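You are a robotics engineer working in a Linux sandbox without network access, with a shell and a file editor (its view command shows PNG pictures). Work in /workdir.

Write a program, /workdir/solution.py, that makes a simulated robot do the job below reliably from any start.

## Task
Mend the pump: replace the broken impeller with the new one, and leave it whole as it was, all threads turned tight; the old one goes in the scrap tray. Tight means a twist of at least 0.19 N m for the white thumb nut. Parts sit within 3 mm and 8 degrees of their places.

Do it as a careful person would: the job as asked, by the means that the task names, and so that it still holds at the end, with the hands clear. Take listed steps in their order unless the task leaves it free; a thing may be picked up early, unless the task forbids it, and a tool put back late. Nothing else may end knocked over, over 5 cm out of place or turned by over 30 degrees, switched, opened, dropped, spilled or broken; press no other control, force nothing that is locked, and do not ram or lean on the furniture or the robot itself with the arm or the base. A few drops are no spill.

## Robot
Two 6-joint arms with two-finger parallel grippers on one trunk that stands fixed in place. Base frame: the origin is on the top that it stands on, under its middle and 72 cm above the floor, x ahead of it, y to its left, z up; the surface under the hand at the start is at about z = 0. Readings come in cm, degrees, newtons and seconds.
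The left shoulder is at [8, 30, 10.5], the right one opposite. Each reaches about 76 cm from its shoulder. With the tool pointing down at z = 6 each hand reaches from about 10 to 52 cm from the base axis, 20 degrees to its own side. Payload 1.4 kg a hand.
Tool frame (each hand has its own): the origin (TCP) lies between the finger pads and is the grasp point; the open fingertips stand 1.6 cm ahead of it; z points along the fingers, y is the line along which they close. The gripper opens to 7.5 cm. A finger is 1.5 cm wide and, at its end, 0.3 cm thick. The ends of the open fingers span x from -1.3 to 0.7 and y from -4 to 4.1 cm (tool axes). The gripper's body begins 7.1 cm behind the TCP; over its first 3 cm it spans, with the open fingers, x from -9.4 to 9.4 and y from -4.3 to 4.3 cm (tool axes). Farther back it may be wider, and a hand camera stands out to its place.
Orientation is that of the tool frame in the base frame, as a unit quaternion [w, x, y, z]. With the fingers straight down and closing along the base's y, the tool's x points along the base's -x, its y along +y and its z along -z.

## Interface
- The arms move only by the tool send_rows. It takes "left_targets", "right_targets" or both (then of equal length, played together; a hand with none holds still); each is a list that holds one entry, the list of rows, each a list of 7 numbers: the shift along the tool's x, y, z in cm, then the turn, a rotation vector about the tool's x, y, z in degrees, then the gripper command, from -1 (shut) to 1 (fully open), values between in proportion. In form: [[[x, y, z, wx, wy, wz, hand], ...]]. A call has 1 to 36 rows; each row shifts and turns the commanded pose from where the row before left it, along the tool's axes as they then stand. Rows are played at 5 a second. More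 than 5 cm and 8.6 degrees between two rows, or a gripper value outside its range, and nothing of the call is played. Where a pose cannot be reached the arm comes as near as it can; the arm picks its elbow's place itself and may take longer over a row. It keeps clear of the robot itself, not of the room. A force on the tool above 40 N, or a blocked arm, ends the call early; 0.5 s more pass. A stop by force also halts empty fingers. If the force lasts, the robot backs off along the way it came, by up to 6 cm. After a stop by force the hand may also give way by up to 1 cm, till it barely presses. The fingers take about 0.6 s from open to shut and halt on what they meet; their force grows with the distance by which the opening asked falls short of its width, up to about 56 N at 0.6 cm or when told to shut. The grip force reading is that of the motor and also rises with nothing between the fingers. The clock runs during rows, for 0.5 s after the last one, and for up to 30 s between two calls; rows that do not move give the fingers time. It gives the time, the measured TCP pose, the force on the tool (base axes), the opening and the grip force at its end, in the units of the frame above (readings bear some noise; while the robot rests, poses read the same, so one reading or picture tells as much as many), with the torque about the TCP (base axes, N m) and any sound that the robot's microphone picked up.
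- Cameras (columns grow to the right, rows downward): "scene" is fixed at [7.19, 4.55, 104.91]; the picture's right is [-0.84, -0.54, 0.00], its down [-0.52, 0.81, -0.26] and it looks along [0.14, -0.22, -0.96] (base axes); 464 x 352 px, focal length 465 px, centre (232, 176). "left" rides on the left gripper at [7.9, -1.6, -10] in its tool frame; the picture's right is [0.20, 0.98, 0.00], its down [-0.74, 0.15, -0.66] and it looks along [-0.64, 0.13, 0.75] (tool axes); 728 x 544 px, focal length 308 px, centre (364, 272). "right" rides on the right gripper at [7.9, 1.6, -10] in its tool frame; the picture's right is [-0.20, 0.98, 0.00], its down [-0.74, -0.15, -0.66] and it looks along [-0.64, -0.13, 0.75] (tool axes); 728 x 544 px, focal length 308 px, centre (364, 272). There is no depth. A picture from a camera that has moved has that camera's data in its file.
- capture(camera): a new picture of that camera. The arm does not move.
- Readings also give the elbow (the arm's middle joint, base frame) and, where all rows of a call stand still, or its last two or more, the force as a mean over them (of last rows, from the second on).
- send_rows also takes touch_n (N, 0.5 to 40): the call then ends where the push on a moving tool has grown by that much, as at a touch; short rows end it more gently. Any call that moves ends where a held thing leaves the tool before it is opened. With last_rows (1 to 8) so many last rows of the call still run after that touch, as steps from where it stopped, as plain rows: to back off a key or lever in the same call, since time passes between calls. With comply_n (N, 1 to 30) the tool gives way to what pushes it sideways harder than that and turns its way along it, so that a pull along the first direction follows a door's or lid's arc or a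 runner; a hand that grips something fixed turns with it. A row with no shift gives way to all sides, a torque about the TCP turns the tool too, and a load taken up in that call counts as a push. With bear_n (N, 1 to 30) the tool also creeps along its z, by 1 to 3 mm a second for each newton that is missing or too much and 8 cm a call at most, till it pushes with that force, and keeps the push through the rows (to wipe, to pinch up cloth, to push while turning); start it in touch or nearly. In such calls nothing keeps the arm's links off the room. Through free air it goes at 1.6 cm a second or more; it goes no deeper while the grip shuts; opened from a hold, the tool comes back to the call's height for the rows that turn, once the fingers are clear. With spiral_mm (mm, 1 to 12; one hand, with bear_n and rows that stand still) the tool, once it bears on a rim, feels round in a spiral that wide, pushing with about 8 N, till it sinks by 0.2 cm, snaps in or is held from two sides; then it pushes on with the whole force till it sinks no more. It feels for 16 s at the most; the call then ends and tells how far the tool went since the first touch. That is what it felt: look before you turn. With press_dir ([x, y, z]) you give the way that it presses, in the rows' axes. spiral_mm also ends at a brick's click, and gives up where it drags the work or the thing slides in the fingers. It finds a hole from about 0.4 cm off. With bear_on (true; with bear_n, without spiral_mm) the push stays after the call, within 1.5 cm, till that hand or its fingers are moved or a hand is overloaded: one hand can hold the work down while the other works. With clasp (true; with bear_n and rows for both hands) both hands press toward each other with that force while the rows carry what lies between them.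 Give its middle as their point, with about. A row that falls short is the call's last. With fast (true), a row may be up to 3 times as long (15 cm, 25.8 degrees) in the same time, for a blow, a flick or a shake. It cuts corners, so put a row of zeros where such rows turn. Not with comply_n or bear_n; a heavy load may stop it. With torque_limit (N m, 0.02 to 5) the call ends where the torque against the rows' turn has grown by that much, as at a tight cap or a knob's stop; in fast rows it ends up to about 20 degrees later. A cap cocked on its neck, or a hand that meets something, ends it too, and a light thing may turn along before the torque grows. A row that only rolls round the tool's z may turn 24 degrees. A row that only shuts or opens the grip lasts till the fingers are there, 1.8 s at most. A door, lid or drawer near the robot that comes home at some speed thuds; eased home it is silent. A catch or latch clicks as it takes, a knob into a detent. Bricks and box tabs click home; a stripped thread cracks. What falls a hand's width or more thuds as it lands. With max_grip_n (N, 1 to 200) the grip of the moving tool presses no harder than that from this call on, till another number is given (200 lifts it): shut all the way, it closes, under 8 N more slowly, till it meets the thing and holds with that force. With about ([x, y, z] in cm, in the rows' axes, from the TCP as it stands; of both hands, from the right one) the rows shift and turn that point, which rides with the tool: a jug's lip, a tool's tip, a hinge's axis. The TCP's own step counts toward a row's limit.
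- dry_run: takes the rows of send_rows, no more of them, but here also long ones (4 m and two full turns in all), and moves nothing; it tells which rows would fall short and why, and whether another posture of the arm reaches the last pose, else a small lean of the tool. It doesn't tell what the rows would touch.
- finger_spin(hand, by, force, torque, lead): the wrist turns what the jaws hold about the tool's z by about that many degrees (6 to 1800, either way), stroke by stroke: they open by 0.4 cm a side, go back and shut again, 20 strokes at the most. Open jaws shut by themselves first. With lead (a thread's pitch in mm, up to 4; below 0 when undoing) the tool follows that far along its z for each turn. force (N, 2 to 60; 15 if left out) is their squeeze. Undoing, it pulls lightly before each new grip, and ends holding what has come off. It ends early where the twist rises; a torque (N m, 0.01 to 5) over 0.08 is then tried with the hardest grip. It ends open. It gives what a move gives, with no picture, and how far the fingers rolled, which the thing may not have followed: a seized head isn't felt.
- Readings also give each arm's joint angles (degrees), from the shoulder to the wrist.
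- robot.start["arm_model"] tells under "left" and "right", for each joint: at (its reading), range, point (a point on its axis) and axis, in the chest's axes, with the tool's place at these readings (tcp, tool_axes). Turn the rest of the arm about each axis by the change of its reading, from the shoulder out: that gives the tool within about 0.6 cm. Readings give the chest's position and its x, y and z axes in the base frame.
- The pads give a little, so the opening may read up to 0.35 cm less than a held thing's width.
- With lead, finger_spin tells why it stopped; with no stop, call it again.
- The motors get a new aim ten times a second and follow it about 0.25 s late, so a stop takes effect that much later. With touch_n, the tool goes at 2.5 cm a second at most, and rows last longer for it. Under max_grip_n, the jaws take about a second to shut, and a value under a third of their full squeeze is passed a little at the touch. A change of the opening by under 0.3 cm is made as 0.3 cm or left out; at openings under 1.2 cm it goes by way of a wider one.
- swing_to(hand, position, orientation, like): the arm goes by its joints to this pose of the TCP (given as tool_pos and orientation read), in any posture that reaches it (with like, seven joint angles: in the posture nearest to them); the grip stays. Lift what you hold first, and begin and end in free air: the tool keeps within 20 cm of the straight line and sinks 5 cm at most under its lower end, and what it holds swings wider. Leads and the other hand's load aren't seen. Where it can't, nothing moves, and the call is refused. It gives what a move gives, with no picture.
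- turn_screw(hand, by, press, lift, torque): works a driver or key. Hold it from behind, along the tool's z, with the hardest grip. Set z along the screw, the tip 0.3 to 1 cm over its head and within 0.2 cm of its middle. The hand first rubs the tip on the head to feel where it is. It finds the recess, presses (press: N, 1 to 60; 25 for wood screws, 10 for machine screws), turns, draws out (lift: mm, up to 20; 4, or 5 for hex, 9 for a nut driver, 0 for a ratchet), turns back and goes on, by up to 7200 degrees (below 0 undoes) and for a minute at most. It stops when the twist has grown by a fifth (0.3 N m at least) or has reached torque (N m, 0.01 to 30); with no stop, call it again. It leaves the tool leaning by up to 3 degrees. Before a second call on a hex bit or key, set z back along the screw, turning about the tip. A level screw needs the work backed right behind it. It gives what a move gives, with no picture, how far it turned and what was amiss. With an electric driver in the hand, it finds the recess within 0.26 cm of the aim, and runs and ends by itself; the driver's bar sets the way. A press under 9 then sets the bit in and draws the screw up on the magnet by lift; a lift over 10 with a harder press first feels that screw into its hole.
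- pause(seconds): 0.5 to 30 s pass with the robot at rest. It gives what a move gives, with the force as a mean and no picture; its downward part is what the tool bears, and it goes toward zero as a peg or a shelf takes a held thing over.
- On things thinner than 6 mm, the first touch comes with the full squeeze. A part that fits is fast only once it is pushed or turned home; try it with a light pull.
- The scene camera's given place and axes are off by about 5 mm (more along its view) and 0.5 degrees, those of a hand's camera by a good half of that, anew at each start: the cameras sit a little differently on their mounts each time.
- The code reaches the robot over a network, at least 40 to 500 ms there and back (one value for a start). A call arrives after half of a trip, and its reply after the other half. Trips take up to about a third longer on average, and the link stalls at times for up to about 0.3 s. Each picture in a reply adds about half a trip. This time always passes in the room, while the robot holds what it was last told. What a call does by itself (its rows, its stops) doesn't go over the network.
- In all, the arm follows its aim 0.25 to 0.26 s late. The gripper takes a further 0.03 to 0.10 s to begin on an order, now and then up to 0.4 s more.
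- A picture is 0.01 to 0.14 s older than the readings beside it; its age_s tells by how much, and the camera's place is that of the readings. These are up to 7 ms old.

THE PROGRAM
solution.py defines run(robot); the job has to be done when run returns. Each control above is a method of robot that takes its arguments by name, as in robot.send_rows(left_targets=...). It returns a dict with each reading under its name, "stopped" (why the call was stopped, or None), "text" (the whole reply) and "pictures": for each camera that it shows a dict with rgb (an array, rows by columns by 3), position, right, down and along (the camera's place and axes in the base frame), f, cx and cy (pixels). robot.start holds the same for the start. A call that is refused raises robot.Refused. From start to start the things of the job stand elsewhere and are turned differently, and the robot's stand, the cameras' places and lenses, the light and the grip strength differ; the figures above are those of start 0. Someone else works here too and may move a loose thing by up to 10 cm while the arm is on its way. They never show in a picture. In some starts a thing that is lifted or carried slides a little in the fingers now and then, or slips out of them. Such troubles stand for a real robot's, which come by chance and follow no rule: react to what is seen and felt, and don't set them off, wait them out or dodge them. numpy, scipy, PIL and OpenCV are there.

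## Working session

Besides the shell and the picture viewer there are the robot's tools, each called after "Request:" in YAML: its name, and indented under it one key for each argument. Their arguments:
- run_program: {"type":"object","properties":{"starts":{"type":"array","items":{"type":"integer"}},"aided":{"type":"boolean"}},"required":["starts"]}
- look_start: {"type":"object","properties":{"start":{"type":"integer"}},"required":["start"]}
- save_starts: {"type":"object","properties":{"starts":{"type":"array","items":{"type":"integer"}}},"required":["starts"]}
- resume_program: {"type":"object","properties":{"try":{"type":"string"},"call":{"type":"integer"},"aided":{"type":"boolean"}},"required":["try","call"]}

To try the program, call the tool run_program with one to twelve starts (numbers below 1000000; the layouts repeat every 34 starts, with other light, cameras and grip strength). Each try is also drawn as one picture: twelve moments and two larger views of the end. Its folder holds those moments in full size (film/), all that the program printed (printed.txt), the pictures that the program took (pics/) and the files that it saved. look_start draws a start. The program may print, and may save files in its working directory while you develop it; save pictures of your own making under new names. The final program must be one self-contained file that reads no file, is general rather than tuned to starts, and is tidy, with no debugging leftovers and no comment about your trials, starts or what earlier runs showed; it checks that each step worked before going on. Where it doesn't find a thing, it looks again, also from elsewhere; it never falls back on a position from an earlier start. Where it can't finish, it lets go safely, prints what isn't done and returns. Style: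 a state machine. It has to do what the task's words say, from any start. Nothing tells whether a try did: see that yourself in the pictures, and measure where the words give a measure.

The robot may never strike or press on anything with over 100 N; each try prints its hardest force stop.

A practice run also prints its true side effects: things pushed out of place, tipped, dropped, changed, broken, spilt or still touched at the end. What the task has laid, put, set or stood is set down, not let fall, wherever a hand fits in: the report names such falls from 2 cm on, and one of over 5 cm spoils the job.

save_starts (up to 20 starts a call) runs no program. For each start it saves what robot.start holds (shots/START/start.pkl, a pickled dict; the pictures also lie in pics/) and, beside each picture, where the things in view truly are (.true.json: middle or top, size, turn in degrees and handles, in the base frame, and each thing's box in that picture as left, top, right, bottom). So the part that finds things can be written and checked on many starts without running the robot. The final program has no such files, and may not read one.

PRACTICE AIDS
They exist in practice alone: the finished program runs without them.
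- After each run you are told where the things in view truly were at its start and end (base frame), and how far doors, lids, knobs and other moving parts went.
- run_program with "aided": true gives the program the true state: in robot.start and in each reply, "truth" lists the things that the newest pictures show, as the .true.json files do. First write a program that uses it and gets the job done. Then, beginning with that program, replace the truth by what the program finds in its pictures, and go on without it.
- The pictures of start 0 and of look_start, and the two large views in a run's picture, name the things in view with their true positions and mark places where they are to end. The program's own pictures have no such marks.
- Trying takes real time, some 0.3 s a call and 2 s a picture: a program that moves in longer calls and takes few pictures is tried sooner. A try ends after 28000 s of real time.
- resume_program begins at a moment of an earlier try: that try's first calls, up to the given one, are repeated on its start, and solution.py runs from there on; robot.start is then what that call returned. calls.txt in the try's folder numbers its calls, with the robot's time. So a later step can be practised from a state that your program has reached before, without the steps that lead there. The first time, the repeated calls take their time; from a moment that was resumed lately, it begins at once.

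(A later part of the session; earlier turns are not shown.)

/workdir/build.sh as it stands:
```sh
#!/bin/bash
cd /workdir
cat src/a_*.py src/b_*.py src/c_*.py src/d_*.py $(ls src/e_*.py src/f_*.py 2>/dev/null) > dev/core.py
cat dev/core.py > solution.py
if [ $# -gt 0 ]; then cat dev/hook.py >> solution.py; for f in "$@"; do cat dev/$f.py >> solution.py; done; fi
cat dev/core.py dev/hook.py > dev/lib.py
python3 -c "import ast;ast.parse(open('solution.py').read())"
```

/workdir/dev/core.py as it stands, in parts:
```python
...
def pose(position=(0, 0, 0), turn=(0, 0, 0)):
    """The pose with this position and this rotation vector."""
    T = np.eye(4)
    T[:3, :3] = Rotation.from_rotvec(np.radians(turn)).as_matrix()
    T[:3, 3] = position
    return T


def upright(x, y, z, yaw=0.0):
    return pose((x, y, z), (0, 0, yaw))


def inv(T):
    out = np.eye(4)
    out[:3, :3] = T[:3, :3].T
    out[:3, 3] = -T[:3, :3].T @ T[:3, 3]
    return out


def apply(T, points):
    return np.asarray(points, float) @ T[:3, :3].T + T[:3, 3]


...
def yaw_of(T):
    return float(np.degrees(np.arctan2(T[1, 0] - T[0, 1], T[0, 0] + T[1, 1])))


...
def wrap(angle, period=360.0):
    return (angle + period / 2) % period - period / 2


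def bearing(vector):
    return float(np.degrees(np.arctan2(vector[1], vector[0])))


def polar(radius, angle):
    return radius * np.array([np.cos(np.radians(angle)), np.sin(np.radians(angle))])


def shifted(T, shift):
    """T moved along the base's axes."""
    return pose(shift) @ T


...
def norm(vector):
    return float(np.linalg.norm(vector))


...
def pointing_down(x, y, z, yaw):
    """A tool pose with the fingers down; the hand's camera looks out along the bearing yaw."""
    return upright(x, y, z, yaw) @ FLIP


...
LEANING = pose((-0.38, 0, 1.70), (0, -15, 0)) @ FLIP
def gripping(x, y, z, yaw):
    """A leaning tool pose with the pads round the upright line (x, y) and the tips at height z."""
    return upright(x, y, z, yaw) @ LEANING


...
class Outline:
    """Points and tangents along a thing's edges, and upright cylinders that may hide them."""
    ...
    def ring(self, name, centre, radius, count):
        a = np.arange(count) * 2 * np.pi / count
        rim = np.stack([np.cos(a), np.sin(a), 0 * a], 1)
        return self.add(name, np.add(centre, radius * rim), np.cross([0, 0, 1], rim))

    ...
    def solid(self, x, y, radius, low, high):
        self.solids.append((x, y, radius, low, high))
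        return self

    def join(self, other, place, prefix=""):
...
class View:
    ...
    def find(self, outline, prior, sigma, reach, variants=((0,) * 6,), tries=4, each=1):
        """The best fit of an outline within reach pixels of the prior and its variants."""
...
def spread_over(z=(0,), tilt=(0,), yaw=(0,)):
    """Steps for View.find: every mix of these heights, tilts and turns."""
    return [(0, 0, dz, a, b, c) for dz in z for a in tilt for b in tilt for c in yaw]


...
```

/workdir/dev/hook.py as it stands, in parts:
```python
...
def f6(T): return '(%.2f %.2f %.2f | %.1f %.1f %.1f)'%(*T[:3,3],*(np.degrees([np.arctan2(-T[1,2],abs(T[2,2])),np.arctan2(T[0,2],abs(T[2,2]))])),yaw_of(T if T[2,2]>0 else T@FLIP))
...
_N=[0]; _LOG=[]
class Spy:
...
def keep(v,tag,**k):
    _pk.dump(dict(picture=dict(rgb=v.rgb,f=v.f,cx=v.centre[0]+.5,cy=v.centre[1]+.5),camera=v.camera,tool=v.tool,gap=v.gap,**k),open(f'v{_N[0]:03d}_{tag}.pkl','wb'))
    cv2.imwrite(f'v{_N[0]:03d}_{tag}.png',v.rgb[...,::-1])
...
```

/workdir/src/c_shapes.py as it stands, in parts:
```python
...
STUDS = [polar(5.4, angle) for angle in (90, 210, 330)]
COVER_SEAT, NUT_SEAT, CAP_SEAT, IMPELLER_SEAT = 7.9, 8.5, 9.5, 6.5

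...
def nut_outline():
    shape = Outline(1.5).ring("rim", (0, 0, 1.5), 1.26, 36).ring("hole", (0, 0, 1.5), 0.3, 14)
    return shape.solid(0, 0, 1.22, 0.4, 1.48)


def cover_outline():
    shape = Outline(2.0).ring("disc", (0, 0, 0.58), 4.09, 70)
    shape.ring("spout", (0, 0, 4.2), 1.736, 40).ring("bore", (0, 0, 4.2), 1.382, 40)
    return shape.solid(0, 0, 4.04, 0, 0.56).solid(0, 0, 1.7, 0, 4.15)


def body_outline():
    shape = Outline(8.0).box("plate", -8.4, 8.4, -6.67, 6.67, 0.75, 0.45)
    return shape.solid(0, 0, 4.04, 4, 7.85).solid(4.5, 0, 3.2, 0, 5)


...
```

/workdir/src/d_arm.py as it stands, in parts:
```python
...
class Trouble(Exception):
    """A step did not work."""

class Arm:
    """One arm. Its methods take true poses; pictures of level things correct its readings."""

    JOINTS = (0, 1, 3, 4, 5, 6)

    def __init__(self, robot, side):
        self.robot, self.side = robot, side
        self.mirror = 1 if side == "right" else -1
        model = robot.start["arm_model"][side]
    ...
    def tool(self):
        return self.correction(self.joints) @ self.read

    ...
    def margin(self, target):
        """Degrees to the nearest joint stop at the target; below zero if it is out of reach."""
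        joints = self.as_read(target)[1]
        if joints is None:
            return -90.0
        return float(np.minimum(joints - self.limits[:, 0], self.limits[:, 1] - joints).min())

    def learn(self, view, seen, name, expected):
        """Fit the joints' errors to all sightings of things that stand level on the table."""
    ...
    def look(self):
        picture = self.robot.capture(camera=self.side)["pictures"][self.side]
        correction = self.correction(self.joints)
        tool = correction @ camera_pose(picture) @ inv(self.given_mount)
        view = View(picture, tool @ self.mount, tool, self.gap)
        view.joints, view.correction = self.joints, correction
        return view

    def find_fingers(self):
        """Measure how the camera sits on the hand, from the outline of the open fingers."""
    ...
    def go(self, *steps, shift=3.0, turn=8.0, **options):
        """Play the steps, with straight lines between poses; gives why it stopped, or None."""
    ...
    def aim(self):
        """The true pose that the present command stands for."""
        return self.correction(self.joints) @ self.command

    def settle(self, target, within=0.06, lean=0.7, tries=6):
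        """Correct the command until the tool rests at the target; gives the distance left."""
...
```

View /tmp/m.png

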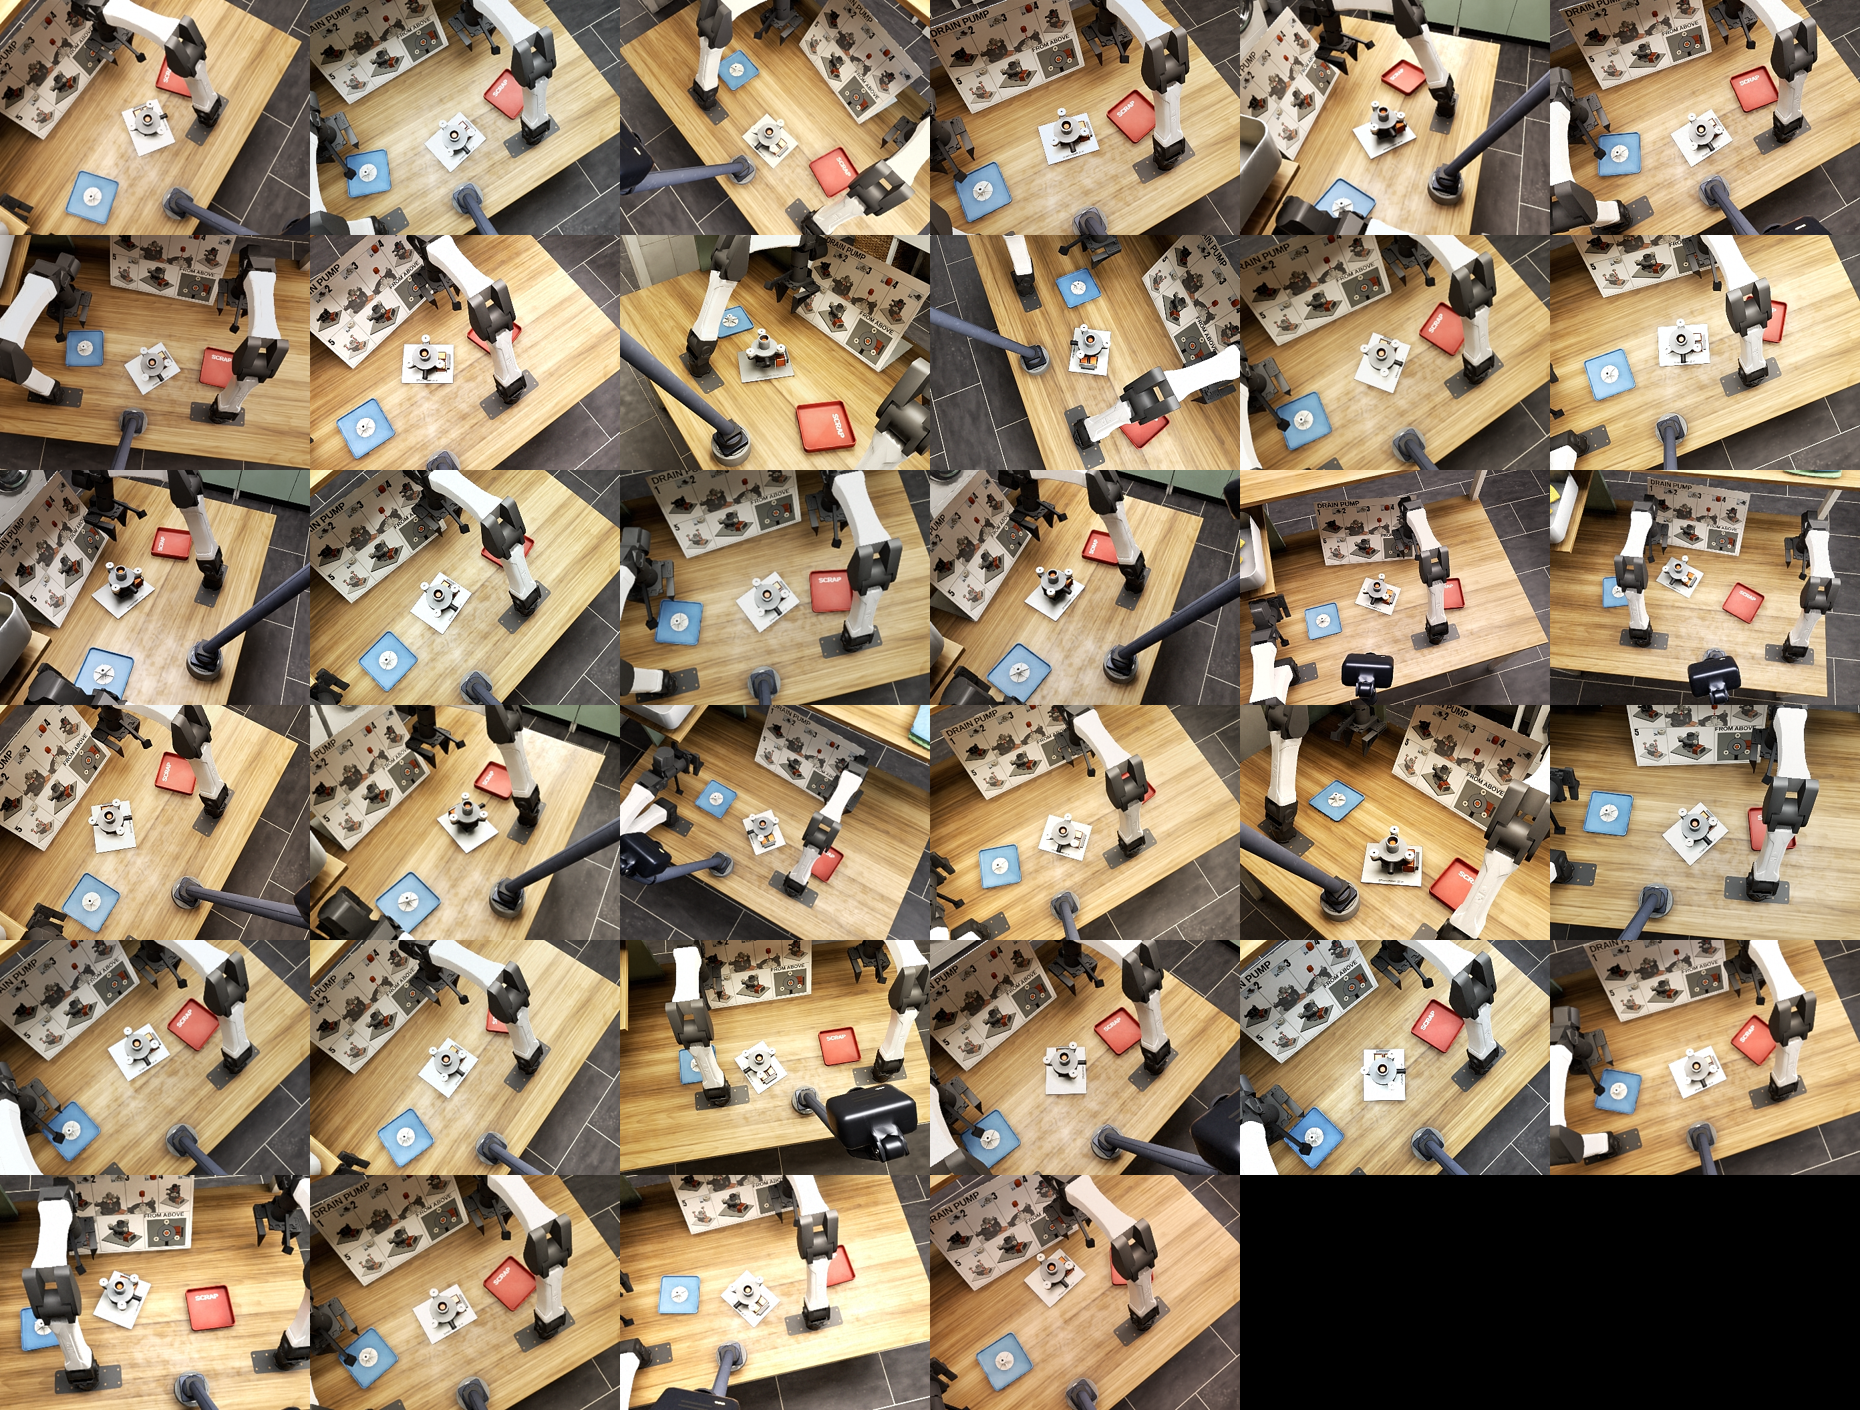

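```bash
cd /workdir; cat > src/e_job.py <<'E'
# ---------------------------------------------------------------- the bench

def hand_points():
    """Points on the outside of the hand, its camera and its wrist, in the tool's axes."""
    body = [(x, y, -7.1) for x in np.linspace(-9.4, 9.4, 7) for y in (-5, 0, 5)]
    camera = [(x, y, z) for x in (7, 11) for y in (-4, 0, 4) for z in (-8, -13)]
    wrist = [(-9, y, -14) for y in (-4, 0, 4)]
    return np.array(body + camera + wrist, float)


class Part:
    """A loose part: its looks, how it is gripped, and where it is."""

    def __init__(self, name, outline, seat, width, hold, radius, height):
        self.name, self.outline, self.seat = name, outline, seat
        self.width, self.hold, self.radius, self.height = width, hold, radius, height
        self.place = None  # its pose where it lies on the bench
        self.held = None   # its pose in the tool's axes while it is carried
        self.fitted = True


class Bench:
    """What stands on the table, and the room that it leaves for a hand."""

    HAND = hand_points()

    def __init__(self):
        self.pump = self.scrap = self.spares = self.leaflet = None
        self.nuts = [Part(f"nut{k}", nut_outline(), upright(*stud, NUT_SEAT), 2.4, 0.3, 1.3, 1.5)
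                     for k, stud in enumerate(STUDS)]
        self.cover = Part("cover", cover_outline(), upright(0, 0, COVER_SEAT), 3.4, 1.3, 6.4, 4.2)
        self.cap = Part("cap", cap_outline(), upright(0, 0, CAP_SEAT), 1.7, 0.3, 0.9, 1.5)
        self.old = Part("old impeller", impeller_outline(), upright(0, 0, IMPELLER_SEAT), 1.7, 1.8, 2.9, 3.0)
        self.new = Part("new impeller", impeller_outline(), upright(0, 0, IMPELLER_SEAT), 1.7, 1.8, 2.9, 3.0)
        self.new.fitted = False
        self.parts = [*self.nuts, self.cover, self.cap, self.old, self.new]

    def pump_outline(self):
        return pump_outline(self.cover.fitted, [k for k, nut in enumerate(self.nuts) if nut.fitted])

    def headroom(self, tool):
        """How far the hand's body stays from the pump, the leaflet, the mast and the arms' feet."""
        points = apply(tool, self.HAND)
        flat, height = points[:, :2], points[:, 2]
        gaps = [np.linalg.norm(flat, axis=1) - MAST_RADIUS]
        gaps += [np.linalg.norm(flat - (6, y), axis=1) - 6.5 for y in (-30, 30)]
        for radius, top in ((2.2, 12.1), (7.0, 10.0), (8.8, 7.5)):
            gaps.append(np.maximum(np.linalg.norm(flat - self.pump[:2, 3], axis=1) - radius, height - top))
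        gaps.append(0.59 * height - 0.8 * apply(inv(self.leaflet), points)[:, 0])
        return float(np.min(gaps))

    def elbow_room(self, spot, ignore=None):
        """How far a spot on the table lies from everything that stands there."""
        point = (*spot, 0)
        gaps = [norm(spot) - 6, -apply(inv(self.leaflet), point)[0], outside_box(self.pump, point, 8.4, 7.5)]
        gaps += [outside_box(tray, point, 7, 7) for tray in (self.scrap, self.spares)]
        gaps += [outside_box(upright(6, y, 0), point, 6, 11) for y in (-30, 30)]
        gaps += [norm(spot - part.place[:2, 3]) - part.radius for part in self.parts
                 if part.place is not None and part is not ignore]
        return min(gaps)

    def passing_height(self, spot):
        """The height at which fingertips pass over a spot."""
        return float(np.interp(norm(spot - self.pump[:2, 3]), (13, 19), (13.0, 7.5)))


def outside_box(place, point, half_x, half_y):
    x, y, _ = np.abs(apply(inv(place), point)) - (half_x, half_y, 0)
    return norm(np.maximum((x, y), 0)) + min(max(x, y), 0)


def levelled(place, height):
    """The upright pose with the same turn and the same point at this height."""
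    x, y, z = apply(place, (0, 0, height))
    return upright(x, y, z - height, yaw_of(place))


# ---------------------------------------------------------------- handling

class Worker:
    """An arm at the bench: it finds, picks up, carries and sets down the parts."""

    def __init__(self, arm, bench):
        self.arm, self.bench = arm, bench
        self.load = None

    # ---- getting about

    @property
    def grip(self):
        """The upright frame between the fingertips."""
        return self.arm.tool @ inv(LEANING)

    def outward(self, spot):
        return bearing(np.asarray(spot)[:2] - self.arm.base)

    def can_reach(self, spot, heights, yaw):
        tools = [gripping(*spot[:2], z, yaw) for z in heights]
        return all(self.bench.headroom(tool) > 1.0 and self.arm.margin(tool) > 4 for tool in tools)

    def best_yaw(self, spot, heights, choices=(0, 20, -20, 40, -40, 60, -60, 80, -80, 100, -100)):
        for roll in choices:
            if self.can_reach(spot, heights, self.outward(spot) + roll):
                return self.outward(spot) + roll
        return None

    def move(self, *steps, **options):
        stop = self.arm.go(*steps, **options)
        if self.load and self.arm.gap < self.load.width - 0.6:
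            raise Dropped(self.load)
        return stop

    def travel(self, target, rest=4):
        """Go up, round the arm's foot and down again to a tool pose."""
        hang = self.load.hold if self.load else 0.0
        ends = []
        for grip in (self.grip, target @ inv(LEANING)):
            out = self.outward(grip[:3, 3])
            ends.append(np.array([norm(grip[:2, 3] - self.arm.base), out, wrap(yaw_of(grip) - out), grip[2, 3]]))
        change = ends[1] - ends[0]
        count = int(np.ceil(max(np.hypot(change[0], np.radians(change[1]) * ends[0][0]) / 2.5,
                                abs(change[1] + change[2]) / 12, 1)))
        path = []
        for t in np.linspace(0, 1, count + 1):
            radius, out, roll, z = ends[0] + t * change
            spot = self.arm.base + polar(radius, out)
            path.append(gripping(*spot, max(z, self.bench.passing_height(spot) + hang), out + roll))
        stop = self.move(path[0], 1, *path[1:], 1, target, rest, shift=3.0, turn=14)
        if stop:
            raise Trouble(f"the {self.arm.side} arm was stopped on its way: {stop}")

    def arc(self, centre, start, end, rate):
        """Tool poses round an upright line, from one (height, yaw) to another."""
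        count = int(np.ceil(abs(end[1] - start[1]) / rate))
        return [gripping(*centre[:2], *step) for step in np.linspace(start, end, count + 1)[1:]]

    # ---- looking

    def see_pump(self):
        view = self.arm.look()
        bench = self.bench
        fit = view.find(bench.pump_outline(), bench.pump, (0.6, 0.6, 0.3, 0.8, 0.8, 2), 14)
        log("pump", view, fit, bench.pump_outline())
        if fit.score > 0.55:
            bench.pump = levelled(fit.place, 9)
        return view, fit

    def see_load(self, view):
        part = self.load
        fit = view.find(part.outline, view.tool @ part.held, (0.2, 0.2, 0.05, 2, 2, 2), 10)
        log("load", view, fit, part.outline)
        if fit.score > 0.5:
            part.held = inv(view.tool) @ fit.place
        return fit

    # ---- setting down

    def free_spot(self, part):
        bench, best = self.bench, None
        spots = [np.array([x, y], float) for x in np.arange(12, 47, 1.5) for y in np.arange(-46, 47, 1.5)]
        spots = [s for s in spots if 21 < norm(s - self.arm.base) < 44 and norm(s - bench.pump[:2, 3]) > 14]
        merit = [min(bench.elbow_room(s, part) - max(part.radius, 2.5), 3.0) - 0.05 * norm(s - bench.pump[:2, 3])
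                 - 0.03 * abs(norm(s - self.arm.base) - 31) for s in spots]
        for k in np.argsort(merit)[::-1]:
            yaw = self.best_yaw(spots[k], (0.2, bench.passing_height(spots[k]) + part.hold), (0, 25, -25, 50, -50))
            if yaw is not None and bench.elbow_room(spots[k], part) > part.radius + 1:
                return spots[k], yaw
        raise Trouble(f"no room to lay down the {part.name}")

    def set_down(self, spot, yaw, floor=0.0):
        part, arm = self.load, self.arm
        self.travel(gripping(*spot, floor + part.hold + 1.2, yaw), 3)
        self.see_load(arm.look())
        log("above", arm)
        self.move(gripping(*spot, floor + part.hold - 0.8, yaw), 2, shift=0.15, touch_n=6)
        log("touch", arm)
        part.place, self.load = levelled(arm.tool @ part.held, 0), None
        arm.go(part.width + 1.6, 1)
        arm.go(shifted(arm.aim, (0, 0, part.height - part.hold + 1.5)), 4)
        view = arm.look()
        fit = view.find(part.outline, part.place, (0.5, 0.5, 0.1, 1, 1, 3), 14)
        log("laid", view, fit, part.outline)

    # ---- threads

    def swing(self, centre):
        """The widest range of yaws through which the hand can turn a nut at this place."""
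        middle = self.best_yaw(centre, (8.7, 13.3))
        if middle is None:
            raise Trouble("a nut is out of reach")
        ends = []
        for way in (-1, 1):
            yaw = middle
            while abs(yaw + 10 * way - self.outward(centre)) < 101 and self.can_reach(centre, (8.7, 10.6), yaw + 10 * way):
                yaw += 10 * way
            ends.append(yaw)
        return ends[0], middle, ends[1]

    def unscrew(self, nut):
        arm, bench = self.arm, self.bench
        centre = (bench.pump @ nut.seat)[:3, 3]
        low, middle, high = self.swing(centre)
        arm.go(4.0)
        self.travel(gripping(*centre[:2], 11.5, middle))
        self.see_pump()
        centre = (bench.pump @ nut.seat)[:3, 3]
        self.move(*self.arc(centre, (11.5, middle), (11.5, low), 20), 1, turn=24)
        turned, yaw, lead = 0.0, low, (high - low) / 3600
        while turned < 9 * 360:
            centre = (bench.pump @ nut.seat)[:3, 3]
            z = centre[2] + nut.hold + turned / 3600
            if yaw == low:
                approach = [gripping(*centre[:2], z + 1, low), 1, gripping(*centre[:2], z, low), 2]
            else:
                approach = [gripping(*centre[:2], z, high), 3.9, *self.arc(centre, (z, high), (z, low), 22), 2]
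            self.move(*approach, 0.0, *self.arc(centre, (z, low), (z + lead, high), 14), 1, turn=24)
            yaw, turned, z = high, turned + high - low, z + lead
            log("stroke", arm)
            if turned > 4.3 * 360 and self.comes_off(centre, z, high):
                break
            if round(turned / (high - low)) % 3 == 0:
                self.see_pump()
        else:
            raise Trouble(f"{nut.name} does not come off")
        nut.fitted, self.load = False, nut
        nut.held = inv(LEANING) @ upright(0, 0, -nut.hold)
        self.move(gripping(*centre[:2], z + 1.3, high), *self.arc(centre, (z + 1.3, high), (13.3, middle), 14), 1, turn=24)

    def comes_off(self, centre, z, yaw):
        """Pull lightly on the gripped nut; whether it follows."""
        before = self.grip[2, 3]
        for lift, least in ((0.45, 0.2), (0.9, 0.55)):
            self.move(gripping(*centre[:2], z + lift, yaw), 2, shift=0.25)
            log("pull", self.arm)
            if self.grip[2, 3] - before < least:
                return False
        return True


E
python3 - <<'E'
s=open('/workdir/src/c_shapes.py').read()
s=s.replace("def body_outline():",'''def cap_outline():
    return Outline(1.5).ring("rim", (0, 0, 1.5), 0.85, 30).solid(0, 0, 0.82, 0, 1.48)


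def impeller_outline():
    return Outline(1.5).ring("disc", (0, 0, 0.3), 2.9, 60)


def body_outline():''')
s=s.replace("COVER_SEAT, NUT_SEAT","MAST_RADIUS = 3.0\nCOVER_SEAT, NUT_SEAT")
open('/workdir/src/c_shapes.py','w').write(s)
s=open('/workdir/src/d_arm.py').read()
s=s.replace('''class Arm:''','''class Dropped(Trouble):
    """A part has slipped out of the fingers."""


class Arm:''')
open('/workdir/src/d_arm.py','w').write(s)
E
cat >> dev/hook.py <<'E'
_SPY=[None]
def _spy(): return _SPY[0]
Spy.__reduce_ex__=lambda s,p:(_spy,())
def tshort(names=None,near=None):
    T=_SPY[0].truth or []
    return ' '.join(f"{t['name'].split()[-1] if 'impeller' not in t['name'] else t['name'][:3]}{t['centre']}y{t['yaw']:.0f}t{t.get('tilt')}".replace(', ',',') for t in T if 'centre' in t and 'leaflet' not in t['name'] and (near is None or norm(np.array(t['centre'][:2])-near[:2])<3.0))
KEEP=[True]
def log(tag,x=None,fit=None,shape=None):
    if isinstance(x,View):
        print(f"  #{_N[0]} see {tag} {fit.score:.2f} n={fit.count} {f6(fit.place)} | {tshort(near=fit.place[:3,3])}" if fit else f"  #{_N[0]} pic {tag}")
        if KEEP[0]: keep(x,tag.replace(' ','_'),P=fit.place if fit else None)
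    elif isinstance(x,Arm):
        r=x.reply; G=x.tool@inv(LEANING); C=x.aim@inv(LEANING)
        ex={k:v for k,v in r.items() if not k.startswith(_STD)}
        print(f"  #{_N[0]} t={r['clock']} {tag} {f6(G)} lag={C[:3,3]-G[:3,3]} F={x.force} Tz={x.torque[2]} gap={x.gap} {(r['stopped'] or '')[:70]} {ex or ''} | {tshort(near=G[:3,3])}")
    else: print(f"  #{_N[0]} {tag}",'' if x is None else x)
def checkpoint(obj,tag):
    _pk.dump((obj,_N[0]),open(f'state_{_N[0]:03d}_{tag}.pk','wb')); print(f'== state {tag} at call {_N[0]}')
def restore(robot,blob):
    import base64,zlib,io
    class U(_pk.Unpickler):
        def find_class(s,m,n): return globals()[n] if n in globals() and not m.startswith(('numpy','scipy')) else super().find_class(m,n)
    obj,_N[0]=U(io.BytesIO(zlib.decompress(base64.b64decode(blob)))).load(); return obj
E
cat > dev/xc.py <<'E'
FREE=(2,2,2,5,5,5)
def setup(robot):
    g=lambda n:[t for t in robot.start['truth'] if t['name']==n and 'centre' in t][0]
    pl=lambda t:upright(*t['centre'][:2],0,t['yaw'])
    b=Bench(); b.pump=P0=pl(g('drain pump body')); c=P0[:2,3]
    b.scrap=pl(g('scrap tray')); b.spares=pl(g('blue spares tray')); b.leaflet=pl(g('pump leaflet'))@upright(0,0,0,90)@upright(-9.65,0,0)
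    a=Arm(robot,'right' if c[1]<1 else 'left'); w=Worker(a,b)
    y0=bearing(c-a.base)
    a.go(pointing_down(*a.read[:2,3],14,0),pointing_down(*(a.base+polar(27,y0/3)),15.5,y0/3),4)
    f=a.find_fingers(); print('fingers',round(f.score,2),f.place[:3,3])
    P=P0
    for i,dy in enumerate((-70,0,70)):
        w.travel(gripping(*c,13.3,y0+dy),6); v=a.look()
        f=v.find(pump_outline(),P,FREE,60 if i==0 else 19,spread_over((-.7,0,.7),(-4,0,4),(-4,0,4)) if i==0 else spread_over())
        P=a.learn(v,f.place,'pump',P0); print('pump',round(f.score,2),f6(f.place),f6(P))
    b.pump=levelled(P,9)
    return w
E
cat > dev/x6.py <<'E'
def run(robot):
    robot=_SPY[0]=Spy(robot); w=setup(robot); b=w.bench; a=w.arm
    b.cover.place=upright(*w.free_spot(b.cover)[0],0)
    for nut in b.nuts:
        checkpoint(w,nut.name)
        w.unscrew(nut); w.set_down(*w.free_spot(nut))
    checkpoint(w,'cover')
    c=b.cover; xy=b.pump[:2,3]; yaw=w.best_yaw(xy,(9,13.5))
    a.go(5.5); w.travel(gripping(*xy,13,yaw)); w.see_pump(); xy=b.pump[:2,3]; z=b.pump[2,3]+COVER_SEAT+c.hold
    a.go(gripping(*xy,z,yaw),3,shift=1); w.see_pump(); a.settle(gripping(*b.pump[:2,3],z,yaw),.1); a.go(0.0,2); log('shut',a)
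    v,f=w.see_pump(); c.held=inv(v.tool)@f.place@c.seat; w.load=c; c.fitted=False
    for dz in (.5,1.5,3.8):
        w.move(gripping(*b.pump[:2,3],z+dz,yaw),3,shift=.5); log('lift',a); w.see_load(a.look())
    w.set_down(*w.free_spot(c))
    for d in (-60,0,60):
        w.travel(gripping(*c.place[:2,3],6,w.outward(c.place[:3,3])+d)); log('cover',a.look())
    checkpoint(w,'cap')
    for d in (-80,-40,0,40,80):
        w.travel(gripping(*xy,11.5,w.outward(xy)+d)); w.see_pump()
    xy=xy+polar(5,w.outward(xy))
    w.travel(gripping(*xy,13,w.outward(xy))); w.see_pump()
    checkpoint(w,'cap2')
E
./build.sh xc x6
```

```text
(no output)
```

Request:
run_program:
  starts: [3,8,5]
  aided: true

```text
start 3: the program crashed; ended at 16 s after 8 calls; force stops 0; side effects: none; picture: runs/012_start3/film.png
truly, at the start (base frame, cm): drain pump body middle [26.7, -6.6, 5.2], turned -101.0 degrees; new impeller middle [23.9, 23.7, 1.9], turned -91.0 degrees; grey pump cover middle [27.8, -6.8, 10.0], turned -101.0 degrees; orange shaft cap middle [26.7, -6.6, 10.3], turned -101.0 degrees; white thumb nut middle [32.0, -7.6, 9.2], turned -101.0 degrees; white thumb nut middle [24.9, -1.5, 9.2], turned -101.0 degrees; white thumb nut middle [23.2, -10.7, 9.2], turned -101.0 degrees; scrap tray top [22.9, -29.5, 0.4], turned -77.0 degrees; blue spares tray middle [23.9, 23.7, 0.6], turned -91.0 degrees; scrap tray middle [22.9, -29.5, 1.3], turned -77.0 degrees; pump leaflet middle [58.4, -3.6, 13.3], turned -92.0 degrees
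truly, at the end (base frame, cm): drain pump body middle [26.7, -6.6, 5.2], turned -101.0 degrees; new impeller middle [23.9, 23.7, 1.9], turned -91.0 degrees; grey pump cover middle [27.8, -6.8, 10.0], turned -101.0 degrees; orange shaft cap middle [26.7, -6.6, 10.3], turned -101.0 degrees; white thumb nut middle [32.0, -7.6, 9.2], turned -101.0 degrees; white thumb nut middle [24.9, -1.5, 9.2], turned -101.0 degrees; white thumb nut middle [23.2, -10.7, 9.2], turned -101.0 degrees; scrap tray top [22.9, -29.5, 0.4], turned -77.0 degrees; blue spares tray middle [23.9, 23.7, 0.6], turned -91.0 degrees; scrap tray middle [22.9, -29.5, 1.3], turned -77.0 degrees; pump leaflet middle [58.4, -3.6, 13.3], turned -92.0 degrees
fingers 0.99 [-0.27 -0.04 -0.11]
pump 0.82 (26.89 -5.45 0.26 | 1.7 -1.3 -99.4) (26.22 -6.63 -0.01 | 0.1 -0.0 -99.6)
pump 0.81 (26.45 -6.51 0.02 | 0.5 -0.3 -99.6) (26.16 -6.70 -0.00 | 0.2 -0.0 -100.4)
pump 0.87 (26.20 -6.63 -0.01 | 0.4 0.1 -100.3) (26.15 -6.75 -0.01 | 0.2 0.1 -100.7)
Traceback (most recent call last):
  File "solution.py", line 930, in run
    checkpoint(w,nut.name)
    ~~~~~~~~~~^^^^^^^^^^^^
  File "solution.py", line 903, in checkpoint
    _pk.dump((obj,_N[0]),open(f'state_{_N[0]:03d}_{tag}.pk','wb')); print(f'== state {tag} at call {_N[0]}')
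    ~~~~~~~~^^^^^^^^^^^^^^^^^^^^^^^^^^^^^^^^^^^^^^^^^^^^^^^^^^^^^^
_pickle.PicklingError: Can't pickle <class '<run_path>.Worker'>: import of module '<run_path>' failed

start 8: the program crashed; ended at 16 s after 8 calls; force stops 0; side effects: none; picture: runs/012_start8/film.png
truly, at the start (base frame, cm): drain pump body middle [24.1, 19.6, 5.2], turned -26.0 degrees; new impeller middle [25.7, 44.4, 1.9], turned -100.0 degrees; grey pump cover middle [24.6, 20.6, 10.0], turned -26.0 degrees; white thumb nut middle [26.5, 24.4, 9.2], turned -26.0 degrees; white thumb nut middle [18.7, 19.2, 9.2], turned -26.0 degrees; white thumb nut middle [27.2, 15.1, 9.2], turned -26.0 degrees; scrap tray top [23.9, -9.6, 0.4], turned -118.0 degrees; pump leaflet middle [59.7, 16.6, 13.3], turned -86.0 degrees; blue spares tray middle [25.7, 44.4, 0.6], turned -100.0 degrees; scrap tray middle [23.9, -9.6, 1.3], turned -118.0 degrees
truly, at the end (base frame, cm): drain pump body middle [24.1, 19.6, 5.2], turned -26.0 degrees; new impeller middle [25.7, 44.4, 1.9], turned -100.0 degrees; grey pump cover middle [24.6, 20.6, 10.0], turned -26.0 degrees; orange shaft cap middle [24.1, 19.6, 10.3], turned -26.0 degrees; white thumb nut middle [26.5, 24.4, 9.2], turned -26.0 degrees; white thumb nut middle [18.7, 19.2, 9.2], turned -26.0 degrees; white thumb nut middle [27.2, 15.1, 9.2], turned -26.0 degrees; scrap tray top [23.9, -9.6, 0.4], turned -118.0 degrees; scrap tray middle [23.9, -9.6, 1.3], turned -118.0 degrees; blue spares tray middle [25.7, 44.4, 0.6], turned -100.0 degrees; pump leaflet middle [59.7, 16.6, 13.3], turned -86.0 degrees
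fingers 0.96 [ 0.44 -0.23  0.21]
pump 0.91 (24.79 18.29 0.29 | -1.8 -3.1 -24.9) (23.23 19.25 -0.01 | 0.0 -0.1 -24.4)
pump 0.82 (23.59 18.96 0.10 | -0.5 -0.9 -24.7) (23.17 19.33 0.03 | -0.0 -0.3 -26.0)
pump 0.91 (23.25 19.59 -0.00 | 0.6 -0.6 -26.0) (23.16 19.45 -0.00 | 0.4 -0.3 -26.3)
Traceback (most recent call last):
  File "solution.py", line 930, in run
    checkpoint(w,nut.name)
    ~~~~~~~~~~^^^^^^^^^^^^
  File "solution.py", line 903, in checkpoint
    _pk.dump((obj,_N[0]),open(f'state_{_N[0]:03d}_{tag}.pk','wb')); print(f'== state {tag} at call {_N[0]}')
    ~~~~~~~~^^^^^^^^^^^^^^^^^^^^^^^^^^^^^^^^^^^^^^^^^^^^^^^^^^^^^^
_pickle.PicklingError: Can't pickle <class '<run_path>.Worker'>: import of module '<run_path>' failed

start 5: the program crashed; ended at 19 s after 8 calls; force stops 0; side effects: none; picture: runs/012_start5/film.png
truly, at the start (base frame, cm): drain pump body middle [17.7, -4.7, 5.2], turned -85.0 degrees; new impeller middle [25.6, 22.2, 1.9], turned -113.0 degrees; grey pump cover middle [18.8, -4.6, 10.0], turned -85.0 degrees; orange shaft cap middle [17.7, -4.7, 10.3], turned -85.0 degrees; white thumb nut middle [23.1, -4.2, 9.2], turned -85.0 degrees; white thumb nut middle [14.6, -0.3, 9.2], turned -85.0 degrees; white thumb nut middle [15.5, -9.6, 9.2], turned -85.0 degrees; scrap tray top [24.4, -29.5, 0.4], turned -96.0 degrees; blue spares tray middle [25.6, 22.2, 0.6], turned -113.0 degrees; scrap tray middle [24.4, -29.5, 1.3], turned -96.0 degrees; pump leaflet middle [56.8, -3.5, 13.3], turned -97.0 degrees
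truly, at the end (base frame, cm): drain pump body middle [17.7, -4.7, 5.2], turned -85.0 degrees; new impeller middle [25.6, 22.2, 1.9], turned -113.0 degrees; grey pump cover middle [18.8, -4.6, 10.0], turned -85.0 degrees; orange shaft cap middle [17.7, -4.7, 10.3], turned -85.0 degrees; white thumb nut middle [23.1, -4.2, 9.2], turned -85.0 degrees; white thumb nut middle [14.6, -0.3, 9.2], turned -85.0 degrees; white thumb nut middle [15.5, -9.6, 9.2], turned -85.0 degrees; blue spares tray middle [25.6, 22.2, 0.6], turned -113.0 degrees; scrap tray middle [24.4, -29.5, 1.3], turned -96.0 degrees; pump leaflet middle [56.8, -3.5, 13.3], turned -97.0 degrees
fingers 0.95 [ 0.53  0.06 -0.52]
pump 0.35 (17.74 -6.94 -0.06 | -3.7 3.3 -82.4) (19.50 -4.56 0.05 | -0.1 0.1 -83.2)
pump 0.89 (19.61 -4.39 0.14 | 1.1 -0.2 -85.5) (19.26 -4.89 0.06 | 0.5 0.1 -86.5)
pump 0.89 (19.11 -5.25 0.10 | -0.1 0.1 -86.2) (19.25 -5.03 0.07 | 0.1 -0.0 -85.5)
Traceback (most recent call last):
  File "solution.py", line 930, in run
    checkpoint(w,nut.name)
    ~~~~~~~~~~^^^^^^^^^^^^
  File "solution.py", line 903, in checkpoint
    _pk.dump((obj,_N[0]),open(f'state_{_N[0]:03d}_{tag}.pk','wb')); print(f'== state {tag} at call {_N[0]}')
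    ~~~~~~~~^^^^^^^^^^^^^^^^^^^^^^^^^^^^^^^^^^^^^^^^^^^^^^^^^^^^^^
_pickle.PicklingError: Can't pickle <class '<run_path>.Worker'>: import of module '<run_path>' failed
```

```bash
cd /workdir; python3 - <<'E'
s=open('dev/hook.py').read()
s=s.replace("""def checkpoint(obj,tag):
    _pk.dump""","""def checkpoint(obj,tag):
    import sys,types
    m=sys.modules['sol']=types.ModuleType('sol')
    for n,o in list(globals().items()):
        if isinstance(o,(type,types.FunctionType)) and o.__module__ in('<run_path>','sol'): o.__module__='sol'; setattr(m,n,o)
    _pk.dump""")
s=s.replace("if n in globals() and not m.startswith(('numpy','scipy'))","if m=='sol'")
open('dev/hook.py','w').write(s)
s=open('dev/xc.py').read()
s=s.replace("60 if i==0 else 19,spread_over((-.7,0,.7),(-4,0,4),(-4,0,4)) if i==0 else spread_over())","90 if i==0 else 30,spread_over((-.8,0,.8),(-4,0,4),(-4,0,4)) if i==0 else spread_over(),tries=8)")
s=s.replace("P=a.learn(v,f.place,'pump',P0); print('pump',round(f.score,2),f6(f.place),f6(P))","log('first',v,f)\n        if f.score>.6: P=a.learn(v,f.place,'pump',P0)")
open('dev/xc.py','w').write(s)
E
./build.sh xc x6
```

```text
(no output)
```

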